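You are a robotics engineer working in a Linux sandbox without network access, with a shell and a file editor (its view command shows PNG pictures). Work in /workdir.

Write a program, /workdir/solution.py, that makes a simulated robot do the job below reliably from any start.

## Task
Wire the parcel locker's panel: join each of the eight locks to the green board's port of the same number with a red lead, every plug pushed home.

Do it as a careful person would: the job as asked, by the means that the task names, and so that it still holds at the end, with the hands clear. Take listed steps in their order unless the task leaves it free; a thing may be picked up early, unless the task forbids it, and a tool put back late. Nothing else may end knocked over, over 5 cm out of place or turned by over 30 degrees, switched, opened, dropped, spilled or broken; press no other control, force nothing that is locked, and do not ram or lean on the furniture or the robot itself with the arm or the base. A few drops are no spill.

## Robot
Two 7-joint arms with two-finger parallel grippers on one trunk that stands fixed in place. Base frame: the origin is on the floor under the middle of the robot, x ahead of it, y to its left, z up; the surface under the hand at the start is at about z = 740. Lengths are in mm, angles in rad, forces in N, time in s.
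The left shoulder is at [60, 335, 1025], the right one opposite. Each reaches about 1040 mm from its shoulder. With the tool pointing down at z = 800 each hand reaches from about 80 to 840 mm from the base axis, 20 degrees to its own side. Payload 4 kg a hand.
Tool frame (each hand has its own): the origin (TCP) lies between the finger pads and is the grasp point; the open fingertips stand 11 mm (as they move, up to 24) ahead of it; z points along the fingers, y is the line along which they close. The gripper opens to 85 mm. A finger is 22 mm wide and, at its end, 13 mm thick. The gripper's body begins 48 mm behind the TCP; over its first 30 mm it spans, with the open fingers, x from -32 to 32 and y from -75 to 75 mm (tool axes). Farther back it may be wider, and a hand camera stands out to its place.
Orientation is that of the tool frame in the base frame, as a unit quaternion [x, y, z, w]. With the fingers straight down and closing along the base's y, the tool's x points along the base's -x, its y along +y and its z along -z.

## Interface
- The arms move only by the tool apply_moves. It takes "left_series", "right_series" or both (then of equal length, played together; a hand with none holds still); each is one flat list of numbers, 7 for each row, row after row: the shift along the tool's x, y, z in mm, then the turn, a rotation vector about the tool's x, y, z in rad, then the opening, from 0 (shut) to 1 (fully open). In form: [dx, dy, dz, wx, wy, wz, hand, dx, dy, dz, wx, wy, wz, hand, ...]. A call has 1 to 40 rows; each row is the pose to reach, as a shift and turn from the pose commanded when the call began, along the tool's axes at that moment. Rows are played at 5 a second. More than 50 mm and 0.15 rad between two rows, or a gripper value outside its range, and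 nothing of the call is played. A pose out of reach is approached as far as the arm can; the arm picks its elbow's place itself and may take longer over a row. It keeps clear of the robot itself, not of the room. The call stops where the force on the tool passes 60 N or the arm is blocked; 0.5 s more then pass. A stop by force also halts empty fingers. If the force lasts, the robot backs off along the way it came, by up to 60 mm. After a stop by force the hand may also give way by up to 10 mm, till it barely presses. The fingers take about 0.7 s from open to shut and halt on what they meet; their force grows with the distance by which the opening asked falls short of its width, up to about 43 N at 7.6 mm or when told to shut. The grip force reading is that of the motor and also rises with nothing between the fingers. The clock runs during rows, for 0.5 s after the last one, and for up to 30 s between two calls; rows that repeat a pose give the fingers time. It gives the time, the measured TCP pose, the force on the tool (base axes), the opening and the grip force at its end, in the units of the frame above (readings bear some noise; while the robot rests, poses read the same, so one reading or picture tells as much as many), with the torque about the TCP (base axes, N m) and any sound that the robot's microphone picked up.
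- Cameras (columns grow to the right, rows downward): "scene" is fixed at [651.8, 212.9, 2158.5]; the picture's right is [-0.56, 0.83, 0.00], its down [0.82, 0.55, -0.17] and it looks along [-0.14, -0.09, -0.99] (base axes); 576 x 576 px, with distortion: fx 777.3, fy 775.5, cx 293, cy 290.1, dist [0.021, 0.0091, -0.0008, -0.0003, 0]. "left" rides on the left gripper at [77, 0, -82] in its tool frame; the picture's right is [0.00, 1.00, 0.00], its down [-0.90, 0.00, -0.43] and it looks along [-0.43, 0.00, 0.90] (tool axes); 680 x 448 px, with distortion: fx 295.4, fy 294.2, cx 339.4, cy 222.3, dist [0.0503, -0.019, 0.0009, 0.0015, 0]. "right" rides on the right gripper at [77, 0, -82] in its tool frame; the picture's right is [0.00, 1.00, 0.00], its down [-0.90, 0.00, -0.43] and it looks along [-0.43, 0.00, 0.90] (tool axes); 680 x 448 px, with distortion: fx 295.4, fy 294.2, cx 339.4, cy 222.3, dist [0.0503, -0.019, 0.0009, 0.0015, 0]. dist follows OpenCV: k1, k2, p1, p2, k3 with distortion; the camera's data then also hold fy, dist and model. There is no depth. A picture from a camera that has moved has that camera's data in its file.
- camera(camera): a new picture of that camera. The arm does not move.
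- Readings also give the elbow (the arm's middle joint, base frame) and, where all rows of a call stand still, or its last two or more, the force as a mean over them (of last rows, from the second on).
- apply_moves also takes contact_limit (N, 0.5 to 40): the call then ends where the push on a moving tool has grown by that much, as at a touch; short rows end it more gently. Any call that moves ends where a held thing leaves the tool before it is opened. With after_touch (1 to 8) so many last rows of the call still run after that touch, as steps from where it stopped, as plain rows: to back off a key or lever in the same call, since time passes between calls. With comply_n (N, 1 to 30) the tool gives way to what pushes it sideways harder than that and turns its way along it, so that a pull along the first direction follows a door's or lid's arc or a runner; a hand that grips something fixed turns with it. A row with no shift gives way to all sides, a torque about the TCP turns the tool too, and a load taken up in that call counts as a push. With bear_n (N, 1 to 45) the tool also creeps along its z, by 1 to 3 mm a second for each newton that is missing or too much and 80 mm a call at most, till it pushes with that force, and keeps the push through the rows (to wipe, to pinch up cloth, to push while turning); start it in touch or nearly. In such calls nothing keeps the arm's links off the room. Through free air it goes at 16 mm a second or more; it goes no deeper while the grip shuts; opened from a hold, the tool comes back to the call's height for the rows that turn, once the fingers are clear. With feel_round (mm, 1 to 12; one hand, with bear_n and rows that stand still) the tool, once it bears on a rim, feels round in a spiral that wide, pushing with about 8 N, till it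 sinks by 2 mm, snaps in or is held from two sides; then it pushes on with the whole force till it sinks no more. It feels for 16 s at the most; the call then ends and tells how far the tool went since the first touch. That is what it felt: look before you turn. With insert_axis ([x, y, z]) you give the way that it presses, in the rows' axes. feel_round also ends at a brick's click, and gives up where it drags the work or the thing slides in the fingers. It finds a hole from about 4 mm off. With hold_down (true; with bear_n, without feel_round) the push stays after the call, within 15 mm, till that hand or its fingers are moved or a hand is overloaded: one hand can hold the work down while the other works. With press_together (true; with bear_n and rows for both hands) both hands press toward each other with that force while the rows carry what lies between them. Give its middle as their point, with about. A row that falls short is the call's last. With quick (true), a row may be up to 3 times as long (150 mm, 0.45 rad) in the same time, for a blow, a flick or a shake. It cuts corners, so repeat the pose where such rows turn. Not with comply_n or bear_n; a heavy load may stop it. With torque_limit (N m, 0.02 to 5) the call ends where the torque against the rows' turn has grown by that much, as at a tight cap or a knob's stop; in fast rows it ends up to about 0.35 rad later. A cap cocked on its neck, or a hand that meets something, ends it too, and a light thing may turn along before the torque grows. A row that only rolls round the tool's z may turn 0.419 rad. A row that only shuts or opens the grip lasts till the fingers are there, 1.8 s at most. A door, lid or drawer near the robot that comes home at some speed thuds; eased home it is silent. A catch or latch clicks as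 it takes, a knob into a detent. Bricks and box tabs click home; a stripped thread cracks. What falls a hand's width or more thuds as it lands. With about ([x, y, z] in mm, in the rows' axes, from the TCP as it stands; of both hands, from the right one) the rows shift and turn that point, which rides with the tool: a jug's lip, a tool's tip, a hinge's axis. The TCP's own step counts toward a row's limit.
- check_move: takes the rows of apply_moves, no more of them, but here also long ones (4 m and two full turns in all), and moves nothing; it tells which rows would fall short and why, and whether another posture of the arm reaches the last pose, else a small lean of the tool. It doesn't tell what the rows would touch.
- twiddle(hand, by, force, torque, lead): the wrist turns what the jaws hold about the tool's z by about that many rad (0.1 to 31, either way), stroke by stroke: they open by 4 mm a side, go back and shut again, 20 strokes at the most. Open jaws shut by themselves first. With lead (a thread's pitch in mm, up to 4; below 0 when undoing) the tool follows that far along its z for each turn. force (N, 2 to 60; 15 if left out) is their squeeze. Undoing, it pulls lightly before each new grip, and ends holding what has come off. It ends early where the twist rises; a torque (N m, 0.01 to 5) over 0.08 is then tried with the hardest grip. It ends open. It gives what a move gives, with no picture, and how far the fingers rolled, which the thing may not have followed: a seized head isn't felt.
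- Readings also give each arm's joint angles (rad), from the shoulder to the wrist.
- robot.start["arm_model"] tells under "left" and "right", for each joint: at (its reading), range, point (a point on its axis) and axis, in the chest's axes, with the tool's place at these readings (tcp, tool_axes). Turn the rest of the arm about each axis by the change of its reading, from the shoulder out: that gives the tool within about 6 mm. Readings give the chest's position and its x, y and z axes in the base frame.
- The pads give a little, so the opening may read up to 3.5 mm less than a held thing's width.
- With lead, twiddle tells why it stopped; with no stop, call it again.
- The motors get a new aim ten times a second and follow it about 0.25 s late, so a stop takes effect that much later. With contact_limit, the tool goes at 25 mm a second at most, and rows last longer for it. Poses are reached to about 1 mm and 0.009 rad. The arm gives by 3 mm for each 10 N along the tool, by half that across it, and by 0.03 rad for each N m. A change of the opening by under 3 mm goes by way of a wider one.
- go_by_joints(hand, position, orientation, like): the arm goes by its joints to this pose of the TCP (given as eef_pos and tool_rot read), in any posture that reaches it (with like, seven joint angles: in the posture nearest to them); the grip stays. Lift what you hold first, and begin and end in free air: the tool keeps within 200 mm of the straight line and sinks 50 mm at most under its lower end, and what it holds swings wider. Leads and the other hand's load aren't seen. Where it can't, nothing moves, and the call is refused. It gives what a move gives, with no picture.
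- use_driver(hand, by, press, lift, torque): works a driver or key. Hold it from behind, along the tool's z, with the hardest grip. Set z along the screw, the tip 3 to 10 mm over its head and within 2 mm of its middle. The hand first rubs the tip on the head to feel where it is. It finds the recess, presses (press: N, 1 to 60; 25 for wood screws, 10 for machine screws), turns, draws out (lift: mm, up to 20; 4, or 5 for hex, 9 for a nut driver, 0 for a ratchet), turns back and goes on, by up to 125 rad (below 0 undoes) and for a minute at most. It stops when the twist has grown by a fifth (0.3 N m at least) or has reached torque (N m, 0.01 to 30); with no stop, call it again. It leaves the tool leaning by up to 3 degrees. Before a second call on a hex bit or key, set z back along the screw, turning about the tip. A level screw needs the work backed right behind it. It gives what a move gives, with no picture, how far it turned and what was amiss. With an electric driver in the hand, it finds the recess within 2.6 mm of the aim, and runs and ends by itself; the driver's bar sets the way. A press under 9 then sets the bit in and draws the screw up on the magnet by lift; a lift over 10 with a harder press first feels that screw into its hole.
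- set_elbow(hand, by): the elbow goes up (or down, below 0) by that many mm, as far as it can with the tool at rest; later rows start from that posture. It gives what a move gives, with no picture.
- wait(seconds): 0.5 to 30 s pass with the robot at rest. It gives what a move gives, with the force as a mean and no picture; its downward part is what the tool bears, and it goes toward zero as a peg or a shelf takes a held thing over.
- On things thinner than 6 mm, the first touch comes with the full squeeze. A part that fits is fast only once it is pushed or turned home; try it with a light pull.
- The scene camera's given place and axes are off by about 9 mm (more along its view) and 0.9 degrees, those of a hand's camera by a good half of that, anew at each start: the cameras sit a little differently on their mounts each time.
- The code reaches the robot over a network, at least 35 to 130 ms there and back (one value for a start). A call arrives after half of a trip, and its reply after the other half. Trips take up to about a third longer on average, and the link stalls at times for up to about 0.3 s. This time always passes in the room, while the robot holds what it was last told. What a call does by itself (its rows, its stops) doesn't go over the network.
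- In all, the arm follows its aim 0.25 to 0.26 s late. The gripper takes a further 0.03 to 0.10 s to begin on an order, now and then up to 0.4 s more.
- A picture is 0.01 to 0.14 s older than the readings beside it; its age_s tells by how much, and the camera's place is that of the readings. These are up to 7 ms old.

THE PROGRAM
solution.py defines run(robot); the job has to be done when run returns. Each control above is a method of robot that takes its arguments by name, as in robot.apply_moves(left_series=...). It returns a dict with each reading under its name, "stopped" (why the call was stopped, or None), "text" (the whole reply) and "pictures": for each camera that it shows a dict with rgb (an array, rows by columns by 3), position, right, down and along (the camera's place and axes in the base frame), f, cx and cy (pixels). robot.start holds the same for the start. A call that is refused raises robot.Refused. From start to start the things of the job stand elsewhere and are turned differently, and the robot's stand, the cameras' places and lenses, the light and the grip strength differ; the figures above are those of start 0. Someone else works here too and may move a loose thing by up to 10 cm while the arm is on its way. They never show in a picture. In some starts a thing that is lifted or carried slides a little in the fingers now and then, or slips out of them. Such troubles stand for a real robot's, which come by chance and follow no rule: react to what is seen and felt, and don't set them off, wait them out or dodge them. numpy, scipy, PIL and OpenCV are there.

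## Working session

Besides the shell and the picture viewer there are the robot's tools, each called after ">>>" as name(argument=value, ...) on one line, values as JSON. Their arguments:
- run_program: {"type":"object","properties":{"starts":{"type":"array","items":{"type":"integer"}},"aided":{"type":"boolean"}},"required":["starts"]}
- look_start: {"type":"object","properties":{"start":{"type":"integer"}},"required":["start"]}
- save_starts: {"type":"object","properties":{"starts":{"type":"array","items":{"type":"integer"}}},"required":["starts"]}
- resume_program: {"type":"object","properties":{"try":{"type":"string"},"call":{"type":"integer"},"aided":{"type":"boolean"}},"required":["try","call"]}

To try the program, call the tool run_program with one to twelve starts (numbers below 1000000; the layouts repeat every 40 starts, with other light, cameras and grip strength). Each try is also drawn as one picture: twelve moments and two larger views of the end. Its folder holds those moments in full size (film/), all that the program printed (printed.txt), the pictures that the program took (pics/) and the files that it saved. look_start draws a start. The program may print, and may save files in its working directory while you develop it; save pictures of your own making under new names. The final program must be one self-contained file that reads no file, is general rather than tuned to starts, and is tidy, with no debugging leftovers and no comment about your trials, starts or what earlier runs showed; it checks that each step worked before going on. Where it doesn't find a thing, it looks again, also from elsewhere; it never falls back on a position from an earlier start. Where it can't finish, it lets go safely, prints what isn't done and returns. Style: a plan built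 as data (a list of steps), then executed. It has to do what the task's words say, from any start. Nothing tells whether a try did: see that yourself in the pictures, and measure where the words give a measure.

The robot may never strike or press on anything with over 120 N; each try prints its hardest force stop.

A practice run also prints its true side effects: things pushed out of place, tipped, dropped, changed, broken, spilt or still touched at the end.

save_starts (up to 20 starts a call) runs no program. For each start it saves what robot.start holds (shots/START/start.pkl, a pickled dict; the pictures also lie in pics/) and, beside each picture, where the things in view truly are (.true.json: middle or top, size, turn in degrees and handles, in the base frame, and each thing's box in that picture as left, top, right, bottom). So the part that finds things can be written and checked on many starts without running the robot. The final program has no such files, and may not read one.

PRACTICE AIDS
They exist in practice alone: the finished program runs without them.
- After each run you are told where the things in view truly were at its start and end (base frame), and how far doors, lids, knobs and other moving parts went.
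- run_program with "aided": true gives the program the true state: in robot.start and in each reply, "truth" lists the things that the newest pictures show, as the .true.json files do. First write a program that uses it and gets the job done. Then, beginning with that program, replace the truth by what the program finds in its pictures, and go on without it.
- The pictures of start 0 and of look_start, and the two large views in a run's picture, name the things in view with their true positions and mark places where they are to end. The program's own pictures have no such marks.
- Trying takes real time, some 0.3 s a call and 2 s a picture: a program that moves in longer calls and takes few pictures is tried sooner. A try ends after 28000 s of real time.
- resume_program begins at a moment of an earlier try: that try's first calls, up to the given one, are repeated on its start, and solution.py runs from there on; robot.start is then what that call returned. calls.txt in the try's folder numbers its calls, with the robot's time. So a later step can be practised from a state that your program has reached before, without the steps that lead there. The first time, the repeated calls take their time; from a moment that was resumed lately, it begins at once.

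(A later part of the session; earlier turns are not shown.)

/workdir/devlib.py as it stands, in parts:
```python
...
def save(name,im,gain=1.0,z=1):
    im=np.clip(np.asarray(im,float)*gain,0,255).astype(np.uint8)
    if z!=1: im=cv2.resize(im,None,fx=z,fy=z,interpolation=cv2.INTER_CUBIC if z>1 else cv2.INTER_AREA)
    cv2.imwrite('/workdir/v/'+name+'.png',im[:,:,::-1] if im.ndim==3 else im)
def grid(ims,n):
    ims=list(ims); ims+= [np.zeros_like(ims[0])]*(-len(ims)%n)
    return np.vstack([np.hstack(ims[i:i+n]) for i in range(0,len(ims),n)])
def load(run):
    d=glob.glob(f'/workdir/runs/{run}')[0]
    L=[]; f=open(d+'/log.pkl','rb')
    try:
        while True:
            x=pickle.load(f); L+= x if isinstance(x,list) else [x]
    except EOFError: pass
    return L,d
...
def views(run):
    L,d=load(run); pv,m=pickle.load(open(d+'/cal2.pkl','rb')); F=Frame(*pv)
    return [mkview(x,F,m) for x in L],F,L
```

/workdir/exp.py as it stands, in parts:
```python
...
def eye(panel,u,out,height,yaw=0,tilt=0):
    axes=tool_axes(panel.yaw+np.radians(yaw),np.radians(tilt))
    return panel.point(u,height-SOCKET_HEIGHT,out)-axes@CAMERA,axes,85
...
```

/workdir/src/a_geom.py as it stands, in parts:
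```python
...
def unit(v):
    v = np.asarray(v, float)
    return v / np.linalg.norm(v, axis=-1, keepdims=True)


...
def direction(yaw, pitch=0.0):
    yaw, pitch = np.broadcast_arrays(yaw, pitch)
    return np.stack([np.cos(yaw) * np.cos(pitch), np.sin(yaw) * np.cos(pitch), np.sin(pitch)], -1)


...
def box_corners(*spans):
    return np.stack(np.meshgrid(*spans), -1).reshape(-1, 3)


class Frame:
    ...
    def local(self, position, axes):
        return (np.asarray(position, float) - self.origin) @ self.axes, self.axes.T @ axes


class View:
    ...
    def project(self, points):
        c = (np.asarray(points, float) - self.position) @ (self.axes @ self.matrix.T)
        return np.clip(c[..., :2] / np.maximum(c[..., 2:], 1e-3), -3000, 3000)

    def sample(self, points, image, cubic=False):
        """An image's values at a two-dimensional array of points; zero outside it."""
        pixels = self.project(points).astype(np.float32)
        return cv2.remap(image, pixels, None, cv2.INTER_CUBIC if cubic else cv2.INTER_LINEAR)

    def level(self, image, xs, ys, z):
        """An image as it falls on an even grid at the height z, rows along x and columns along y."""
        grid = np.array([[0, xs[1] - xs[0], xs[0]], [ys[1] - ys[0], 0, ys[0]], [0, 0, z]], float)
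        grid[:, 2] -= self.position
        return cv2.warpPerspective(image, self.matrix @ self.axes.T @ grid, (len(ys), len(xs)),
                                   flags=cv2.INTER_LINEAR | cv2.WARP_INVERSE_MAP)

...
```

View /workdir/v/a.png

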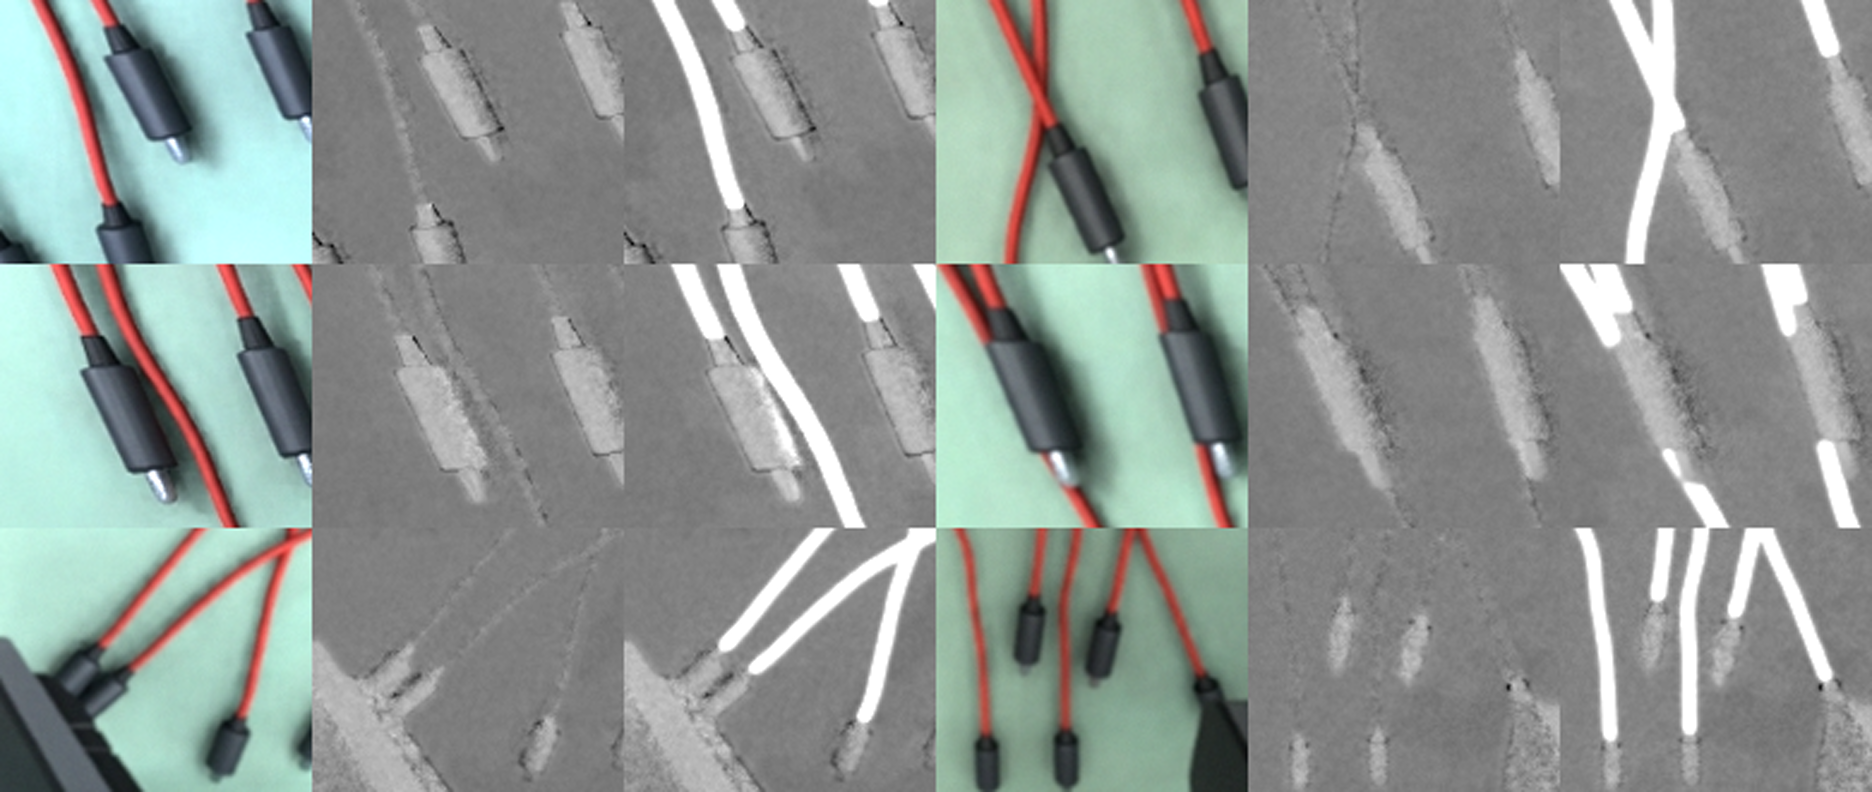

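```bash
cd /workdir; cat > src/d_plugs.py <<'EOF'


# ---------------------------------------------------------------- finding plugs

Plug = namedtuple("Plug", "middle axis")
CELL = 2.0
GRID_X, GRID_Y = np.arange(-440.0, 1.0, CELL), np.arange(-560.0, 561.0, CELL)
SEATED_X = -14.0
OUTLINE_S, OUTLINE_T = np.meshgrid(np.arange(-33.0, 30.0, 0.9), np.arange(-9.9, 10.0, 0.9))


def seated(socket):
    return Plug(np.array([SEATED_X, SOCKET_Y[socket], SOCKET_Z]), X)


def add_shades(view):
    """Gives the view `shades`: how red and how grey each pixel is against the green mat, and whether it is seen."""
    rgb = view.rgb + 4
    values = view.sample(box_corners(np.arange(-290, -15, 6), np.arange(-420, 421, 6), [0])[None],
                         np.dstack([rgb, view.clear]))[0]
    values = values[values[:, 3] > 0.99, :3]
    if len(values) == 0:
        values = rgb.reshape(-1, 3)
    rgb = rgb / np.median(values[values[:, 1] >= np.median(values[:, 1])], 0).astype(np.float32)
    red = np.clip((rgb[..., 0] - 1.3 * rgb[..., 1] - 0.06) / 0.6, 0, 1)
    soft = cv2.GaussianBlur(rgb, (0, 0), 0.6)
    grey = np.clip((np.log(np.minimum(soft[..., 0], soft[..., 2]) / soft[..., 1]) - 0.025) / 0.08, 0, 1)
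    grey *= np.clip(1 - 2 * red, 0, 1)
    view.shades = (np.dstack([red, grey, np.ones_like(red)]) * view.clear[..., None]).astype(np.float32)
    return view


def facing(view, plug):
    """A grid on the plane through the plug's axis that faces the camera, and the slant of the view to it."""
    ray = unit(plug.middle - view.position)
    along = float(np.clip(ray @ plug.axis, -0.9, 0.9))
    across = unit(np.cross(ray, plug.axis))
    points = plug.middle + OUTLINE_S[..., None] * plug.axis + OUTLINE_T[..., None] * across
    return points, abs(along) / np.sqrt(1 - along ** 2)


def outline(slant):
    """How a plug and the start of its cable cover that grid, and how far each place is outside the plug."""
    s, t = OUTLINE_S, abs(OUTLINE_T)

    def outside(first, last, radius):
        bulge = slant * np.sqrt(np.maximum(radius ** 2 - t ** 2, 0))
        return np.maximum(t - radius, np.maximum(first - bulge - s, s - last - bulge) / np.hypot(1, slant))

    gap = np.minimum.reduce([outside(-BODY, BODY, 5.9), outside(TAIL, -BODY, 2.9), outside(BODY, TIP - 1.5, 2.4)])
    body = np.clip(0.5 - gap / 2.0, 0, 1)
    return body, np.clip(0.5 - (t - 2.0) / 2.0, 0, 1) * (s < -BODY) * (1 - body), gap


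def plug_misses(views, plug, models):
    """How the pictures differ from a plug at this pose. Red in front of the plug hides it and counts little."""
    out = []
    for view, (body, cable, gap) in zip(views, models):
        red, grey, seen = np.moveaxis(view.sample(facing(view, plug)[0], view.shades), -1, 0)
        sharp = min(1.0, 230 / np.linalg.norm(plug.middle - view.position)) ** 2
        out.append(sharp * (grey - body * (seen - 0.8 * red)) * (gap < 3.5))
        out.append(sharp * 0.7 * (red - seen) * cable * (OUTLINE_S > -30))
    return np.ravel(out)


def fit_plug(views, plug, hold=(0.0, 0.0, 0.4, 0.0, 0.4), rounds=6):
    """The pose near `plug` that fits the pictures best; `hold` ties x, y, z, yaw and pitch to the guess."""
    def pose(x):
        return Plug(x[:3], direction(x[3], x[4]))

    steps, hold = np.array([0.5, 0.5, 0.5, 0.025, 0.025]), np.array(hold)
    first = np.r_[plug.middle, np.arctan2(plug.axis[1], plug.axis[0]), np.arcsin(plug.axis[2])]
    x = first
    for _ in range(rounds):
        models = [outline(facing(view, pose(x))[1]) for view in views]
        misses = plug_misses(views, pose(x), models)
        slopes = np.stack([plug_misses(views, pose(x + d), models) - misses for d in np.diag(steps)], 1)
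        change = np.linalg.solve(slopes.T @ slopes + np.diag(hold + 0.3), slopes.T @ misses + hold * (x - first) / steps)
        x = x - steps * np.clip(1.4 * change, -4, 4)
        if abs(change).max() < 0.15:
            break
    return pose(x)


def plug_score(views, plug):
    """Near 1 where every picture that sees the place shows a plug there, with its red cable behind it."""
    parts, weights = [], []
    for view in views:
        points, slant = facing(view, plug)
        body, cable, gap = outline(slant)
        red, grey, seen = np.moveaxis(view.sample(points, view.shades), -1, 0)
        core, rim, start = gap < -1.0, (gap > 1.5) & (gap < 4) & (OUTLINE_S > TAIL), cable > 0.7
        weight = np.mean((seen - 0.8 * red)[core])
        if weight > 0.15:
            filled = grey[core].mean() / weight
            rooted = (red[start].sum() + 0.5 * (1 - seen[start]).sum()) / max(start.sum(), 1)
            parts.append(filled * (0.6 + 0.4 * min(1.0, 1.3 * rooted)) - 0.6 * grey[rim].mean())
            weights.append(weight)
    return np.dot(parts, weights) / (np.sum(weights) + 0.15) if parts else 0.0


def showing(views, point):
    return [view for view in views if view.sample(point + np.outer([-1, 0, 1], 12 * X)[None], view.clear).max() > 0.9]


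def blot_out(view, plug):
    """Marks the pixels that a known plug covers as not seen, so that they explain no other plug."""
    points, slant = facing(view, plug)
    pixels = view.project(points[outline(slant)[2] < 0.3]).round().astype(np.int32)
    mask = np.zeros(view.clear.shape, np.uint8)
    cv2.fillConvexPoly(mask, cv2.convexHull(pixels), 1)
    view.shades[..., 1][mask > 0] = 0
    view.shades[..., 2][mask > 0] = np.minimum(view.shades[..., 2], 0.3 + view.shades[..., 0])[mask > 0]


def plug_guesses(views, z):
    """[(score, plug)] where the pictures, laid on the level z, look like a level plug."""
    red, grey, seen = np.moveaxis(sum(view.level(view.shades, GRID_X, GRID_Y, z) for view in views), -1, 0)
    filled = grey / (seen - 0.7 * red + 0.15)
    red, grey = red / (seen + 0.15), grey / (seen + 0.15)
    places = np.argwhere((cv2.blur(filled, (5, 5)) > 0.45) & (cv2.blur(grey, (21, 21)) < 0.6))
    if len(places) == 0:
        return []
    yaws = np.arange(0, 2 * np.pi, np.pi / 18)

    def mean(image, along, across):
        spots = box_corners(along, across, [0])
        shifts = (Rotation.from_euler("z", yaws[:, None]).as_matrix() @ spots.T)[:, :2] / CELL
        cells = places[:, None, :, None] + shifts.round().astype(int)
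        return image[cells[:, :, 0].clip(0, len(GRID_X) - 1), cells[:, :, 1].clip(0, len(GRID_Y) - 1)].mean(-1)

    flanks = [mean(grey, [-16, -8, 0, 8, 16], [side]) for side in (-9, 9)]
    score = (0.6 * mean(filled, [-12, -6, 0, 6, 12], [-3.5, 0, 3.5]) + 0.15 * mean(filled, [-19, -16, 17, 20], [0])
             + 0.3 * mean(red, [-25, -28, -31], [0]) - 0.3 * np.minimum(*flanks) - 0.15 * np.maximum(*flanks)
             - 0.15 * mean(grey, [-19, 19], [-6, 6]))
    guesses = []
    for k in np.argsort(-score.max(1)):
        middle = np.array([GRID_X[places[k, 0]], GRID_Y[places[k, 1]], z])
        if score[k].max() < 0.42 or len(guesses) > 40:
            break
        if all(np.linalg.norm(middle - other.middle) > 8 for _, other in guesses):
            guesses.append((score[k].max(), Plug(middle, direction(yaws[score[k].argmax()]))))
    return guesses


def find_plugs(views, filled):
    """[(score, plug)] of the loose plugs, best first; `filled` names the sockets that hold one."""
    kept = [view.shades for view in views]
    for view in views:
        view.shades = view.shades.copy()
        for socket in filled:
            blot_out(view, seated(socket))
    found = []
    for levels, least in (((6,), 0.7), ((6, 11), 0.5), ((6, 11, 17, 24, 32, 40, 48), 0.45)):
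        guesses = sorted((g for z in levels for g in plug_guesses(views, z)), key=lambda g: -g[0])
        for _, guess in guesses[:40]:
            near = showing(views, guess.middle)
            if len(found) >= len(SOCKET_Y) - len(filled) or plug_score(near, guess) < least - 0.25:
                continue
            plug = fit_plug(near, guess)
            score = plug_score(near, plug)
            if score > least and plug.middle[2] > 2 and all(np.linalg.norm(plug.middle - p.middle) > 9 for _, p in found):
                found.append((score, plug))
                for view in near:
                    blot_out(view, plug)
        if len(found) >= len(SOCKET_Y) - len(filled):
            break
    for view, shades in zip(views, kept):
        view.shades = shades
    return [plug for _, plug in found]
EOF
cat >> devlib.py <<'EOF'
def top(V,z=4,res=0.8,X_=(-400,10),Y_=(-500,500)):
    xs=np.arange(X_[1],X_[0],-res); ys=np.arange(Y_[1],Y_[0],-res)
    acc=np.zeros((len(xs),len(ys),3)); best=np.zeros((len(xs),len(ys)))
    for v in V:
        im=v.level(v.rgb,xs,ys,z); w=v.level(v.clear,xs,ys,z)
        d2=(xs[:,None]-v.position[0])**2+(ys[None]-v.position[1])**2+v.position[2]**2
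        w=(w>0.99)/d2; m=w>best; acc[m]=im[m]*140/np.median(v.rgb[...,1][v.clear>0]); best=np.maximum(best,w)
    px=lambda p:np.stack([(Y_[1]-np.asarray(p)[...,1])/res,(X_[1]-np.asarray(p)[...,0])/res],-1)
    return np.ascontiguousarray(np.clip(acc,0,255).astype(np.uint8)),px
def ip(p): return tuple(int(round(a)) for a in p)
def truth(start,F):
    out=[]
    for f in glob.glob(f'/workdir/shots/{start}/pics/*.true.json'):
        for t in json.load(open(f))['things']:
            if t['name']=='barrel plug':
                c=F.local(t['centre'],np.eye(3))[0]
                if all(np.linalg.norm(c-o[0])>1 for o in out): out.append((c,t['yaw']+90,t['tilt']))
    return out
EOF
cat > t2.py <<'EOF'
exec(open('devlib.py').read())
ims=[]
for run in ['007_start5','007_start6','007_start8','007_start22']:
    V,F,L=views(run); V=[add_shades(v) for v in V[8:14]]
    t=time.time(); P=find_plugs(V,[]); print(run,len(P),time.time()-t)
    T=truth(run.split('start')[1],F)
    im,px=top(V,6)
    for p in P:
        c,y,ti=min(T,key=lambda t:np.linalg.norm(t[0]-p.middle))
        d=p.middle-c
        print(p.middle.round(1),'sc %.2f'%plug_score(showing(V,p.middle),p),'pitch %.1f'%np.degrees(np.arcsin(p.axis[2])),(d.round(1),round(np.degrees(np.arctan2(p.axis[1],p.axis[0]))-y,1),ti) if np.linalg.norm(d)<8 else '')
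        cv2.arrowedLine(im,ip(px(p.middle+TAIL*p.axis)),ip(px(p.middle+TIP*p.axis)),(255,255,0),1)
    ims.append(im[:300])
save('a',grid(ims,1))
EOF
python3 t2.py
```

```text
007_start5 16 2.871382713317871
[-149.2 -149.5    5.9] sc 0.76 pitch -0.1 
[-130.8  177.4    7. ] sc 0.74 pitch 0.0 (array([0.4, 1. , 0.6]), np.float64(2.3), 90)
[ -75.7 -393.7    6. ] sc 0.72 pitch -2.6 
[-155.9 -102.1    7.9] sc 0.71 pitch 0.7 
[ -89.5 -348.1    7.4] sc 0.67 pitch 0.5 
[-123.6  130.8    7.5] sc 0.68 pitch -0.7 (array([0.6, 1.5, 1. ]), np.float64(1.0), 90)
[-66.3 346.1   5.6] sc 0.66 pitch -2.3 (array([ 2. ,  1.7, -0.8]), np.float64(2.9), 90)
[-96.5 212.2   6.2] sc 0.64 pitch -1.7 (array([ 1.7,  0.9, -0.2]), np.float64(1.9), 90)
[-103.5  258.6    6.2] sc 0.66 pitch -1.4 (array([ 0.7,  1.3, -0.3]), np.float64(1.1), 90)
[ -66.1 -249.9    6.1] sc 0.67 pitch -2.4 
[-74.  392.5   6. ] sc 0.60 pitch -2.3 (array([ 0.2,  1.2, -0.5]), np.float64(2.6), 90)
[ -48.7 -205.7    6. ] sc 0.62 pitch -2.8 
[-87.4 -19.1   6.9] sc 0.63 pitch -1.5 (array([-0.2,  0.6,  0.4]), np.float64(1.8), 90)
[-64.1 101.7   6.6] sc 0.55 pitch -1.2 (array([1.1, 1.3, 0.2]), np.float64(4.0), 90)
[-100.2  -33.8    6.9] sc 0.65 pitch -0.6 (array([-0. ,  1.8,  0.4]), np.float64(1.5), 90)
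[-56.1  56.2   6.6] sc 0.53 pitch -1.5 (array([0. , 0.8, 0.1]), np.float64(3.3), 90)
007_start6 16 4.063586235046387
[-167.7  152.6    6.8] sc 0.75 pitch 0.4 (array([-0.8,  0.5,  0.7]), np.float64(0.7), 90)
[-145.5 -176.4    7. ] sc 0.79 pitch -1.2 
[-157.9  299.5    6.4] sc 0.79 pitch -2.0 (array([-1. ,  0.4,  0.2]), np.float64(1.9), 90)
[-137.4 -142.7    7.3] sc 0.75 pitch -2.8 
[-158.6  106.2    7.4] sc 0.69 pitch -0.4 (array([-0.7,  0.1,  1.3]), np.float64(1.1), 90)
[-65.9 214.1   6.1] sc 0.65 pitch -1.7 (array([-3.,  1., -0.]), np.float64(1.2), 90)
[-58.  260.5   6.1] sc 0.62 pitch -2.5 (array([-3. ,  0.3,  0. ]), np.float64(1.3), 90)
[-176.3  343.    10.6] sc 0.68 pitch -1.2 (array([-0.4, -0.1,  4.4]), np.float64(1.2), 90)
[-122.2  -41.1    6.8] sc 0.61 pitch -0.8 (array([0.7, 0.8, 0.7]), np.float64(0.8), 90)
[ -54.9 -338.8    6.2] sc 0.63 pitch -4.6 
[ -69.5 -382.8   10.2] sc 0.64 pitch -3.8 
[-45.5  89.7   6.4] sc 0.50 pitch -1.4 (array([-1.6,  0.6,  0.3]), np.float64(2.9), 90)
[-103.   -83.9    7.2] sc 0.62 pitch -0.4 (array([-0.1,  0.9,  1. ]), np.float64(1.3), 90)
[ -69.6 -153.4    6.7] sc 0.54 pitch -2.2 
[ -65.  -192.9    6.1] sc 0.58 pitch -3.4 
[-44.7  42.    7.1] sc 0.46 pitch 0.8 (array([-6.8, -1.1,  1. ]), np.float64(1.3), 90)
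007_start8 16 3.8795950412750244
[-172.8  144.6    7.4] sc 0.85 pitch 0.2 (array([-0.7,  0.8,  1.7]), np.float64(0.8), 90)
[-177.   189.9    7.1] sc 0.85 pitch -1.5 (array([-0.9,  0.1,  0.4]), np.float64(0.9), 88)
[-41.1 383.3   5.8] sc 0.72 pitch -2.9 (array([1.1, 1.5, 0.1]), np.float64(4.9), 90)
[-126.  -297.     6.4] sc 0.76 pitch -0.8 
[-145.6 -339.7    7.3] sc 0.72 pitch -0.0 
[-93.5  52.5   6.1] sc 0.63 pitch -1.8 (array([0.6, 0.7, 0.4]), np.float64(2.9), 90)
[-123.7  -84.7    7.3] sc 0.67 pitch -0.5 (array([-0.6,  0.5,  1.6]), np.float64(0.6), 90)
[-54.5 220.4   6.6] sc 0.64 pitch -1.8 (array([-0.4,  0.6,  0.9]), np.float64(1.7), 90)
[-123.   -37.6    7. ] sc 0.64 pitch -0.8 (array([0.1, 0.6, 1.3]), np.float64(0.9), 90)
[-47.5 174.6   7.3] sc 0.58 pitch -1.5 (array([0.7, 1.8, 1.6]), np.float64(3.4), 90)
[ -95.9 -178.     6. ] sc 0.65 pitch -1.1 
[ -34.  -228.3    6.4] sc 0.58 pitch -0.9 
[-95.8   5.1   6.6] sc 0.60 pitch -0.8 (array([-0.7,  0.3,  0.9]), np.float64(1.8), 90)
[ -35.4 -275.9    6.2] sc 0.58 pitch -2.8 
[-35.1 430.7   5.4] sc 0.67 pitch 0.1 (array([ 3.1,  1.9, -0.3]), np.float64(4.2), 90)
[ -99.4 -131.3    6.7] sc 0.61 pitch -0.4 
007_start22 16 3.4305217266082764
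[-164.5  141.4    7.1] sc 0.85 pitch -1.1 (array([ 0.6, -0.3,  0.5]), np.float64(-0.3), 90)
[-167.9  188.4    7. ] sc 0.85 pitch -0.2 (array([ 0.3, -0.3,  0.5]), np.float64(0.3), 90)
[ -95.7 -398.9    5.7] sc 0.74 pitch 0.3 
[-110.4 -157.8    6.6] sc 0.71 pitch -1.1 
[-129.6  -30.8    7.2] sc 0.73 pitch -0.3 (array([-0.4,  0.5,  0.7]), np.float64(0.6), 90)
[-64.2 401.1   4.8] sc 0.72 pitch -4.3 (array([ 2. ,  1.4, -1.8]), np.float64(2.0), 90)
[ -89.1 -262.3    7.1] sc 0.71 pitch -1.5 
[-121.7 -358.6    7.3] sc 0.71 pitch 1.1 
[-70.5 123.7   6.2] sc 0.68 pitch -2.1 (array([-0.3,  1. , -0.4]), np.float64(2.5), 90)
[-45.6 163.8   6.3] sc 0.64 pitch -2.4 (array([-1.4,  2.1, -0.2]), np.float64(2.6), 90)
[-71.3  72.8   6.7] sc 0.60 pitch -1.2 (array([-1.1,  0.1,  0.2]), np.float64(2.6), 90)
[-52.3 355.5   5.8] sc 0.67 pitch -4.3 (array([ 1.9,  0.8, -0.7]), np.float64(1.8), 90)
[ -80.4 -217.2    6.6] sc 0.69 pitch -2.5 
[-61.2  27.    6.4] sc 0.59 pitch -2.2 (array([ 1. ,  1.3, -0.2]), np.float64(2.4), 90)
[-108.   -81.7    7.4] sc 0.66 pitch -1.1 (array([ 1.2,  0.6, -0.1]), np.float64(1.1), 90)
[ -98.6 -133.2    7.1] sc 0.59 pitch -2.0 
```

View /workdir/v/a.png

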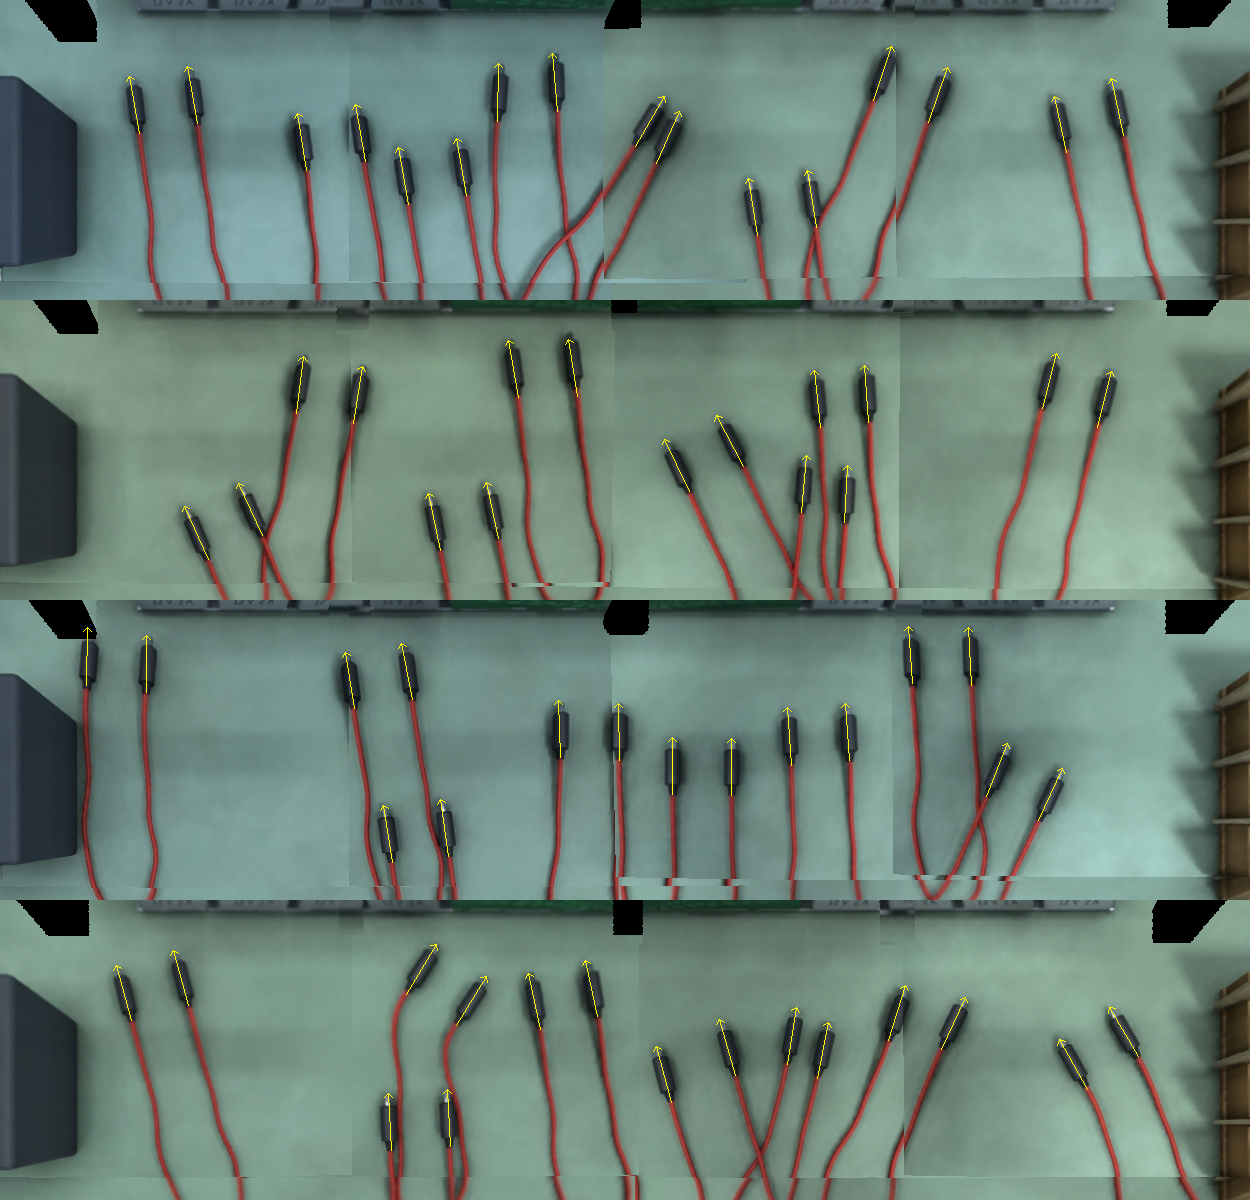

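```bash
cd /workdir; python3 - <<'EOF'
s=open('src/d_plugs.py').read()
s=s.replace("slopes = np.stack([plug_misses(views, pose(x + d), models) - misses for d in np.diag(steps)], 1)",
"slopes = np.stack([plug_misses(views, pose(x + d), models) - plug_misses(views, pose(x - d), models)\n                           for d in np.diag(steps)], 1) / 2")
s=s.replace("""    grey = np.clip((np.log(np.minimum(soft[..., 0], soft[..., 2]) / soft[..., 1]) - 0.025) / 0.08, 0, 1)
""","""    tint = np.log(np.minimum(soft[..., 0], soft[..., 2]) / soft[..., 1])
    grey = np.clip((tint - 0.025) / 0.07, 0, 1)
    grey = np.maximum(grey, np.clip((0.72 - rgb[..., 1]) / 0.3, 0, 1) * np.clip(2 * cv2.GaussianBlur(grey, (0, 0), 1.0), 0, 1))
""")
open('src/d_plugs.py','w').write(s)
EOF
cat > t2.py <<'EOF'
exec(open('devlib.py').read())
ims=[];E=[]
for run in ['007_start5','007_start6','007_start8','007_start22']:
    V,F,L=views(run); V=[add_shades(v) for v in V[8:14]]
    t=time.time(); P=find_plugs(V,[]); print(run,len(P),time.time()-t)
    T=truth(run.split('start')[1],F); S=[]
    for p in P:
        c,y,ti=min(T,key=lambda t:np.linalg.norm(t[0]-p.middle))
        d=p.middle-c; S.append(plug_score(showing(V,p.middle),p))
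        if np.linalg.norm(d)<8: E.append([*d,np.degrees(np.arctan2(p.axis[1],p.axis[0]))-y,np.degrees(np.arcsin(p.axis[2])),*c[:2]])
    print(np.array(S)); print(np.array([p.middle[2] for p in P]).round(1))
    for v in (V[0],V[5]): s=v.shades; ims.append((np.dstack([s[...,0],s[...,1],1-s[...,2]])*255)[:330])
E=np.array(E); print(E.mean(0),E.std(0),abs(E).max(0)); print(E[np.argsort(-abs(E[:,0]))[:6]])
save('a',grid(ims,2))
EOF
python3 t2.py
```

```text
007_start5 16 3.3929994106292725
[0.8  0.83 0.81 0.87 0.84 0.82 0.82 0.83 0.8  0.83 0.82 0.75 0.78 0.73 0.79 0.68]
[6.7 7.3 6.1 7.  5.8 6.5 6.6 6.5 6.3 7.4 5.4 6.5 7.2 6.6 7.3 6.7]
007_start6 16 4.141223907470703
[0.87 0.83 0.81 0.79 0.89 0.89 0.86 0.81 0.8  0.76 0.79 0.77 0.71 0.66 0.68 0.63]
[6.8 7.1 6.2 6.4 6.9 6.4 7.4 6.9 6.6 6.7 7.  7.2 6.9 5.6 6.4 6.7]
007_start8 16 2.201000213623047
[0.91 0.88 0.89 0.79 0.82 0.78 0.84 0.78 0.81 0.81 0.82 0.86 0.75 0.82 0.76 0.77]
[7.1 7.1 6.4 6.5 6.8 6.5 6.3 6.6 7.1 7.1 6.2 6.9 7.3 5.7 6.9 6.7]
007_start22 16 2.3915529251098633
[0.91 0.91 0.79 0.84 0.75 0.82 0.85 0.79 0.74 0.84 0.81 0.86 0.75 0.82 0.85 0.81]
[6.9 6.8 6.9 5.6 6.8 6.4 6.9 6.4 6.7 6.8 6.6 7.1 7.3 5.6 7.4 7.2]
[ -1.36   0.09   0.47   0.39  -1.31 -97.43 145.34] [  0.98   0.6    0.54   0.68   0.8   44.03 145.42] [  3.67   1.56   1.56   2.39   3.07 176.16 428.83]
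[[  -3.67   -1.48    0.56   -0.05   -1.11  -37.9    43.14]
 [  -3.34   -0.59    0.26   -0.43   -1.85  -43.91   89.14]
 [  -3.1    -0.19    0.26   -0.15   -2.26  -54.93  260.13]
 [  -2.73    0.4     0.04    0.14   -2.3   -62.93  213.13]
 [  -2.41   -0.46    0.28    1.49   -1.73 -156.94  299.12]
 [  -2.16   -0.69    0.82    0.14   -0.91 -122.89  -41.87]]
```

View /workdir/v/a.png

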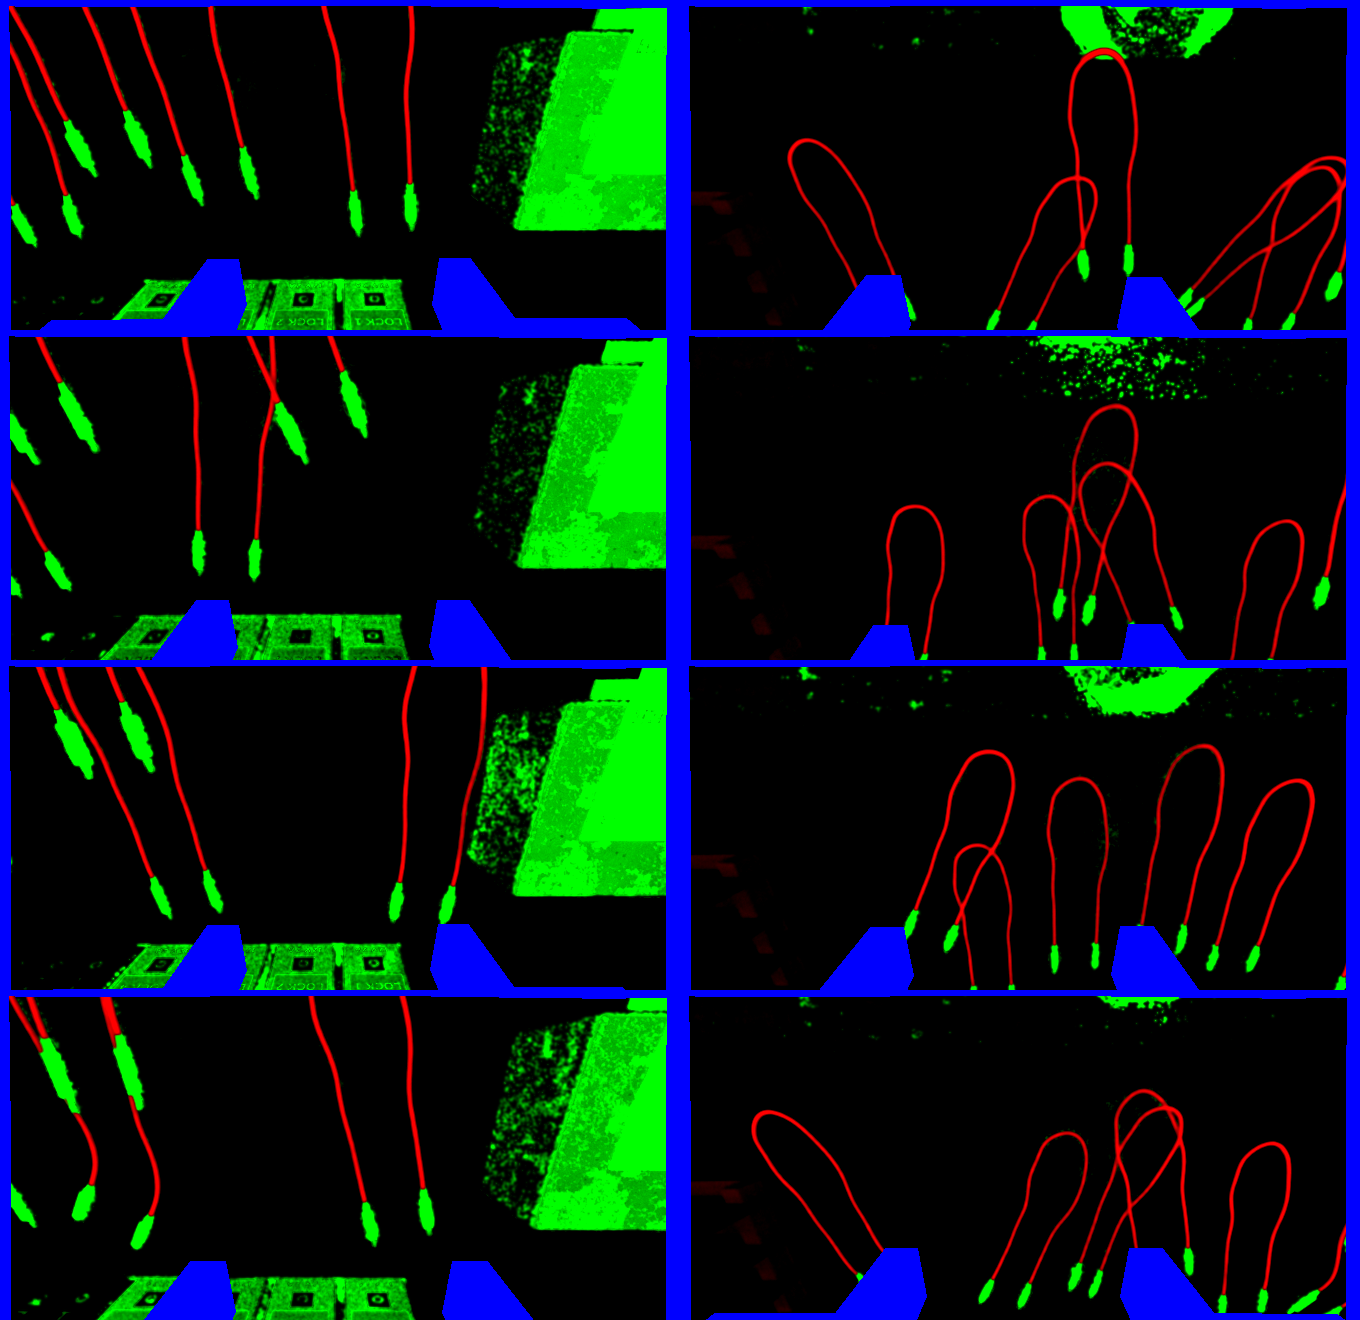

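```bash
cd /workdir; cat > src/e_cables.py <<'EOF'


# ---------------------------------------------------------------- following cables

CABLE_LENGTH = 400.0
STRIDE = 8.0
LEVELS = np.arange(-2.0, 75.0, 2.0)
Paths = namedtuple("Paths", "place yaw pitch turn cost parent")


class RedSpace:
    """For each place over the table, how much the pictures speak against a cable being there."""

    def __init__(self, views, plugs):
        self.low = np.array([GRID_X[0], GRID_Y[0], LEVELS[0]])
        self.cell = np.array([1.0, 1.0, LEVELS[1] - LEVELS[0]])
        xs, ys = np.arange(GRID_X[0], 12.0), np.arange(GRID_Y[0], GRID_Y[-1])
        images = []
        for view in views:
            red = np.clip(view.shades[..., 0] / 0.7, 0, 1)
            seen = view.clear * np.maximum(red, 1 - 0.85 * covered(view, plugs))
            images.append(np.dstack([seen * (1 - red), seen]).astype(np.float32))
        self.misses = np.empty((len(xs), len(ys), len(LEVELS)), np.uint8)
        for k, z in enumerate(LEVELS):
            miss, seen = np.moveaxis(sum(view.level(image, xs, ys, z) for view, image in zip(views, images)), -1, 0)
            self.misses[..., k] = 100 * np.minimum(miss * 2.5 / np.maximum(seen, 2.5) + 0.6 * np.maximum(1.3 - seen, 0), 2.5)
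        self.misses[[0, -1]] = self.misses[:, [0, -1]] = self.misses[..., [0, -1]] = 150

    def miss(self, points):
        cells = ((points - self.low) / self.cell + 0.5).astype(int).clip(0, np.array(self.misses.shape) - 1)
        return self.misses[cells[..., 0], cells[..., 1], cells[..., 2]] / 100.0


def follow(space, plug, width=260):
    """The likeliest ways of a plug's cable, stride by stride, to a little past its middle."""
    turns, dips = (np.radians(a).ravel() for a in np.meshgrid(np.arange(-35, 36, 5), np.arange(-12, 13, 6)))
    starts = plug.middle + TAIL * plug.axis + box_corners([0], [-1.5, 0, 1.5], [-2, 0, 2])
    zero = np.zeros(len(starts))
    history = [Paths(starts, zero + np.arctan2(-plug.axis[1], -plug.axis[0]), zero - np.arcsin(plug.axis[2]),
                     zero, zero, zero.astype(int))]
    for k in range(int(CABLE_LENGTH / 2 / STRIDE) + 2):
        last = history[-1]
        yaw, pitch = last.yaw[:, None] + turns, last.pitch[:, None] + dips
        step = STRIDE * direction(yaw, pitch)
        place = last.place[:, None] + step
        loose = np.interp(CABLE_LENGTH / 2 - k * STRIDE, [25, 70], [0.2, 0.12])
        cost = (last.cost[:, None] + space.miss(place) + space.miss(place - step / 2)
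                + 0.5 * ((turns - 0.6 * last.turn[:, None]) / loose) ** 2 * 0.6 + 0.25 * (dips / 0.105) ** 2 * 0.6
                + 0.5 * pitch ** 2 + 0.004 * np.minimum(place[..., 2], 20) + 0.2 * np.maximum(1 - place[..., 2], 0))
        order = np.argsort(cost, axis=None)[:12 * width]
        parent, branch = np.unravel_index(order, cost.shape)
        key = np.c_[place[parent, branch] / [2.5, 2.5, 3.5], yaw[parent, branch] / 0.17, pitch[parent, branch] / 0.25]
        keep = np.sort(np.unique(key.round().astype(int) @ 1024 ** np.arange(5), return_index=True)[1])[:width]
        parent, branch = parent[keep], branch[keep]
        history.append(Paths(place[parent, branch], yaw[parent, branch], pitch[parent, branch], turns[branch],
                             cost[parent, branch], parent))
    return history


def trace_back(history, k, index):
    points = []
    for paths in history[k::-1]:
        points.append(paths.place[index])
        index = paths.parent[index]
    return np.array(points[::-1])


def join(first, second):
    """Cost and course of the best cable of the right length that unites the ways from two plugs."""
    best, half = (np.inf, None), int(CABLE_LENGTH / 2 / STRIDE)
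    for k, m in [(half + a, half + b) for a in (-2, -1, 0, 1, 2) for b in (-2, -1, 0, 1, 2) if 0 <= a - b <= 1]:
        a, b = first[k], second[m]
        near = cKDTree(a.place).sparse_distance_matrix(cKDTree(b.place), 12.0, output_type="ndarray")
        i, j = near["i"], near["j"]
        if len(i) == 0:
            continue
        out, back, gap = direction(a.yaw[i], a.pitch[i]), direction(b.yaw[j], b.pitch[j]), b.place[j] - a.place[i]
        tangent = (out - back) / np.maximum(np.linalg.norm(out - back, axis=1, keepdims=True), 1e-6)
        along = (gap * tangent).sum(1)
        cost = (a.cost[i] + b.cost[j] + 0.12 * ((gap ** 2).sum(1) - along ** 2) + 0.02 * along ** 2
                + 5.0 * np.maximum(np.linalg.norm(out + back, axis=1) - 0.35, 0) ** 2
                + 0.5 * (((k + m) * STRIDE + along - CABLE_LENGTH) / 5.0) ** 2 + 0.6 * (2 * half - k - m))
        n = cost.argmin()
        if cost[n] < best[0]:
            best = (cost[n], np.vstack([trace_back(first, k, i[n]), trace_back(second, m, j[n])[::-1]]))
    return best


def match(costs, unpaired):
    """The pairing of all ends with the least total cost, as (total, pairs); an end left alone costs `unpaired`."""
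    @lru_cache(None)
    def best(ends):
        if not ends:
            return 0.0, ()
        first, rest = ends[0], ends[1:]
        total, pairs = best(rest)
        options = [(total + unpaired, pairs)]
        for other in rest:
            if costs[first, other] < 2 * unpaired:
                total, pairs = best(tuple(e for e in rest if e != other))
                options.append((total + costs[first, other], pairs + ((first, other),)))
        return min(options)

    return best(tuple(range(len(costs))))
EOF
python3 - <<'EOF'
s=open('/workdir/src/d_plugs.py').read()
a=s.index('def blot_out'); b=s.index('def plug_guesses')
s=s[:a]+'''def covered(view, plugs):
    """The pixels that these plugs cover."""
    mask = np.zeros(view.clear.shape, np.uint8)
    for plug in plugs:
        points, slant = facing(view, plug)
        cv2.fillConvexPoly(mask, cv2.convexHull(view.project(points[outline(slant)[2] < 0.3]).round().astype(np.int32)), 1)
    return mask


def blot_out(view, plugs):
    """Marks the pixels of known plugs as hardly seen, so that they explain no other plug."""
    red, grey, seen = np.moveaxis(view.shades, -1, 0)
    mask = covered(view, plugs) > 0
    view.shades = np.dstack([red, grey * ~mask, np.where(mask, np.minimum(seen, 0.3 + red), seen)])


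'''+s[b:]
s=s.replace("""        view.shades = view.shades.copy()
        for socket in filled:
            blot_out(view, seated(socket))
""","""        blot_out(view, [seated(socket) for socket in filled])
""").replace("blot_out(view, plug)\n","blot_out(view, [plug])\n")
open('/workdir/src/d_plugs.py','w').write(s)
EOF
cat > t3.py <<'EOF'
exec(open('devlib.py').read())
COL=[(255,255,0),(0,255,255),(0,0,255),(255,0,255),(255,255,255),(0,255,0),(0,0,0),(255,140,0)]
ims=[]
for run in ['007_start5','007_start6','007_start8','007_start22']:
    V,F,L=views(run); V=[add_shades(v) for v in V[8:14]]
    P=find_plugs(V,[]); t=time.time(); S=RedSpace(V,P); t1=time.time(); H=[follow(S,p) for p in P]; t2=time.time()
    n=len(P); C=np.full((n,n),np.inf); W={}
    for i in range(n):
        for j in range(i+1,n):
            C[i,j],W[i,j]=join(H[i],H[j]); C[j,i]=C[i,j]
    t3=time.time(); tot,pairs=match(C,60); print(run,tot,t1-t,t2-t1,t3-t2,time.time()-t3)
    im,px=top(V,2,X_=(-400,-20))
    for k,(i,j) in enumerate(pairs):
        w=W[i,j]; C2=C.copy(); C2[i,j]=C2[j,i]=np.inf
        print('  cost %.1f margin %.1f len %.1f sep %.0f z %.0f..%.0f'%(C[i,j],match(C2,60)[0]-tot,np.linalg.norm(np.diff(w,axis=0),axis=1).sum(),np.linalg.norm(P[i].middle-P[j].middle),w[:,2].min(),w[:,2].max()),'miss %.2f'%S.miss(w).mean())
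        cv2.polylines(im,[(px(w)*8).astype(np.int32)],False,COL[k],1,cv2.LINE_AA,3)
    ims.append(im)
save('a',grid(ims,1))
EOF
python3 t3.py
```

```text
007_start5 161.35495299260725 2.523028612136841 2.2366292476654053 0.6395182609558105 0.000370025634765625
  cost 9.6 margin 8.0 len 403.3 sep 46 z 1..6 miss 0.03
  cost 19.4 margin 8.0 len 393.9 sep 19 z 2..14 miss 0.07
  cost 20.5 margin 99.5 len 393.9 sep 47 z 0..22 miss 0.08
  cost 21.5 margin 98.5 len 392.3 sep 47 z 1..28 miss 0.10
  cost 27.3 margin 92.7 len 385.1 sep 48 z 1..8 miss 0.15
  cost 18.2 margin 101.8 len 403.7 sep 47 z 2..26 miss 0.10
  cost 24.3 margin 95.7 len 394.7 sep 47 z 0..15 miss 0.13
  cost 20.5 margin 99.5 len 392.4 sep 47 z 1..16 miss 0.11
007_start6 178.10963644427204 2.7339015007019043 2.2589833736419678 0.49874186515808105 0.0002334117889404297
  cost 22.3 margin 97.7 len 387.6 sep 47 z 1..6 miss 0.04
  cost 22.0 margin 94.7 len 393.9 sep 47 z 1..16 miss 0.12
  cost 21.4 margin 94.7 len 394.0 sep 40 z 1..20 miss 0.08
  cost 16.5 margin 103.5 len 402.2 sep 47 z 1..22 miss 0.08
  cost 27.1 margin 92.9 len 385.9 sep 47 z 1..10 miss 0.16
  cost 25.3 margin 94.7 len 385.2 sep 35 z 1..9 miss 0.15
  cost 18.1 margin 101.9 len 401.2 sep 47 z 1..31 miss 0.07
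  cost 25.3 margin 94.7 len 385.9 sep 47 z 1..7 miss 0.15
007_start8 171.24942742652868 2.3097829818725586 2.5367798805236816 0.5363852977752686 0.0004942417144775391
  cost 24.2 margin 95.8 len 400.7 sep 47 z 1..36 miss 0.11
  cost 19.0 margin 101.0 len 397.1 sep 47 z 1..9 miss 0.07
  cost 22.8 margin 97.2 len 386.8 sep 47 z 1..7 miss 0.11
  cost 17.1 margin 102.9 len 405.9 sep 47 z 1..17 miss 0.09
  cost 20.3 margin 99.7 len 403.6 sep 47 z 1..23 miss 0.08
  cost 16.9 margin 103.1 len 386.2 sep 47 z 1..9 miss 0.02
  cost 24.3 margin 95.7 len 394.5 sep 47 z 1..27 miss 0.13
  cost 26.6 margin 93.4 len 384.2 sep 45 z 0..9 miss 0.15
007_start22 173.57591288022033 2.5112247467041016 2.229714870452881 0.572556734085083 0.0002510547637939453
  cost 20.7 margin 2.8 len 394.3 sep 55 z 1..16 miss 0.11
  cost 18.4 margin 101.6 len 404.3 sep 47 z 0..17 miss 0.09
  cost 20.4 margin 2.8 len 409.5 sep 27 z 1..6 miss 0.10
  cost 22.4 margin 97.6 len 401.9 sep 46 z 1..26 miss 0.12
  cost 27.3 margin 92.7 len 392.5 sep 47 z 1..17 miss 0.15
  cost 17.4 margin 102.6 len 388.3 sep 47 z 1..6 miss 0.02
  cost 19.6 margin 100.4 len 393.2 sep 48 z 1..12 miss 0.11
  cost 27.4 margin 92.6 len 386.5 sep 47 z 1..9 miss 0.16
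```

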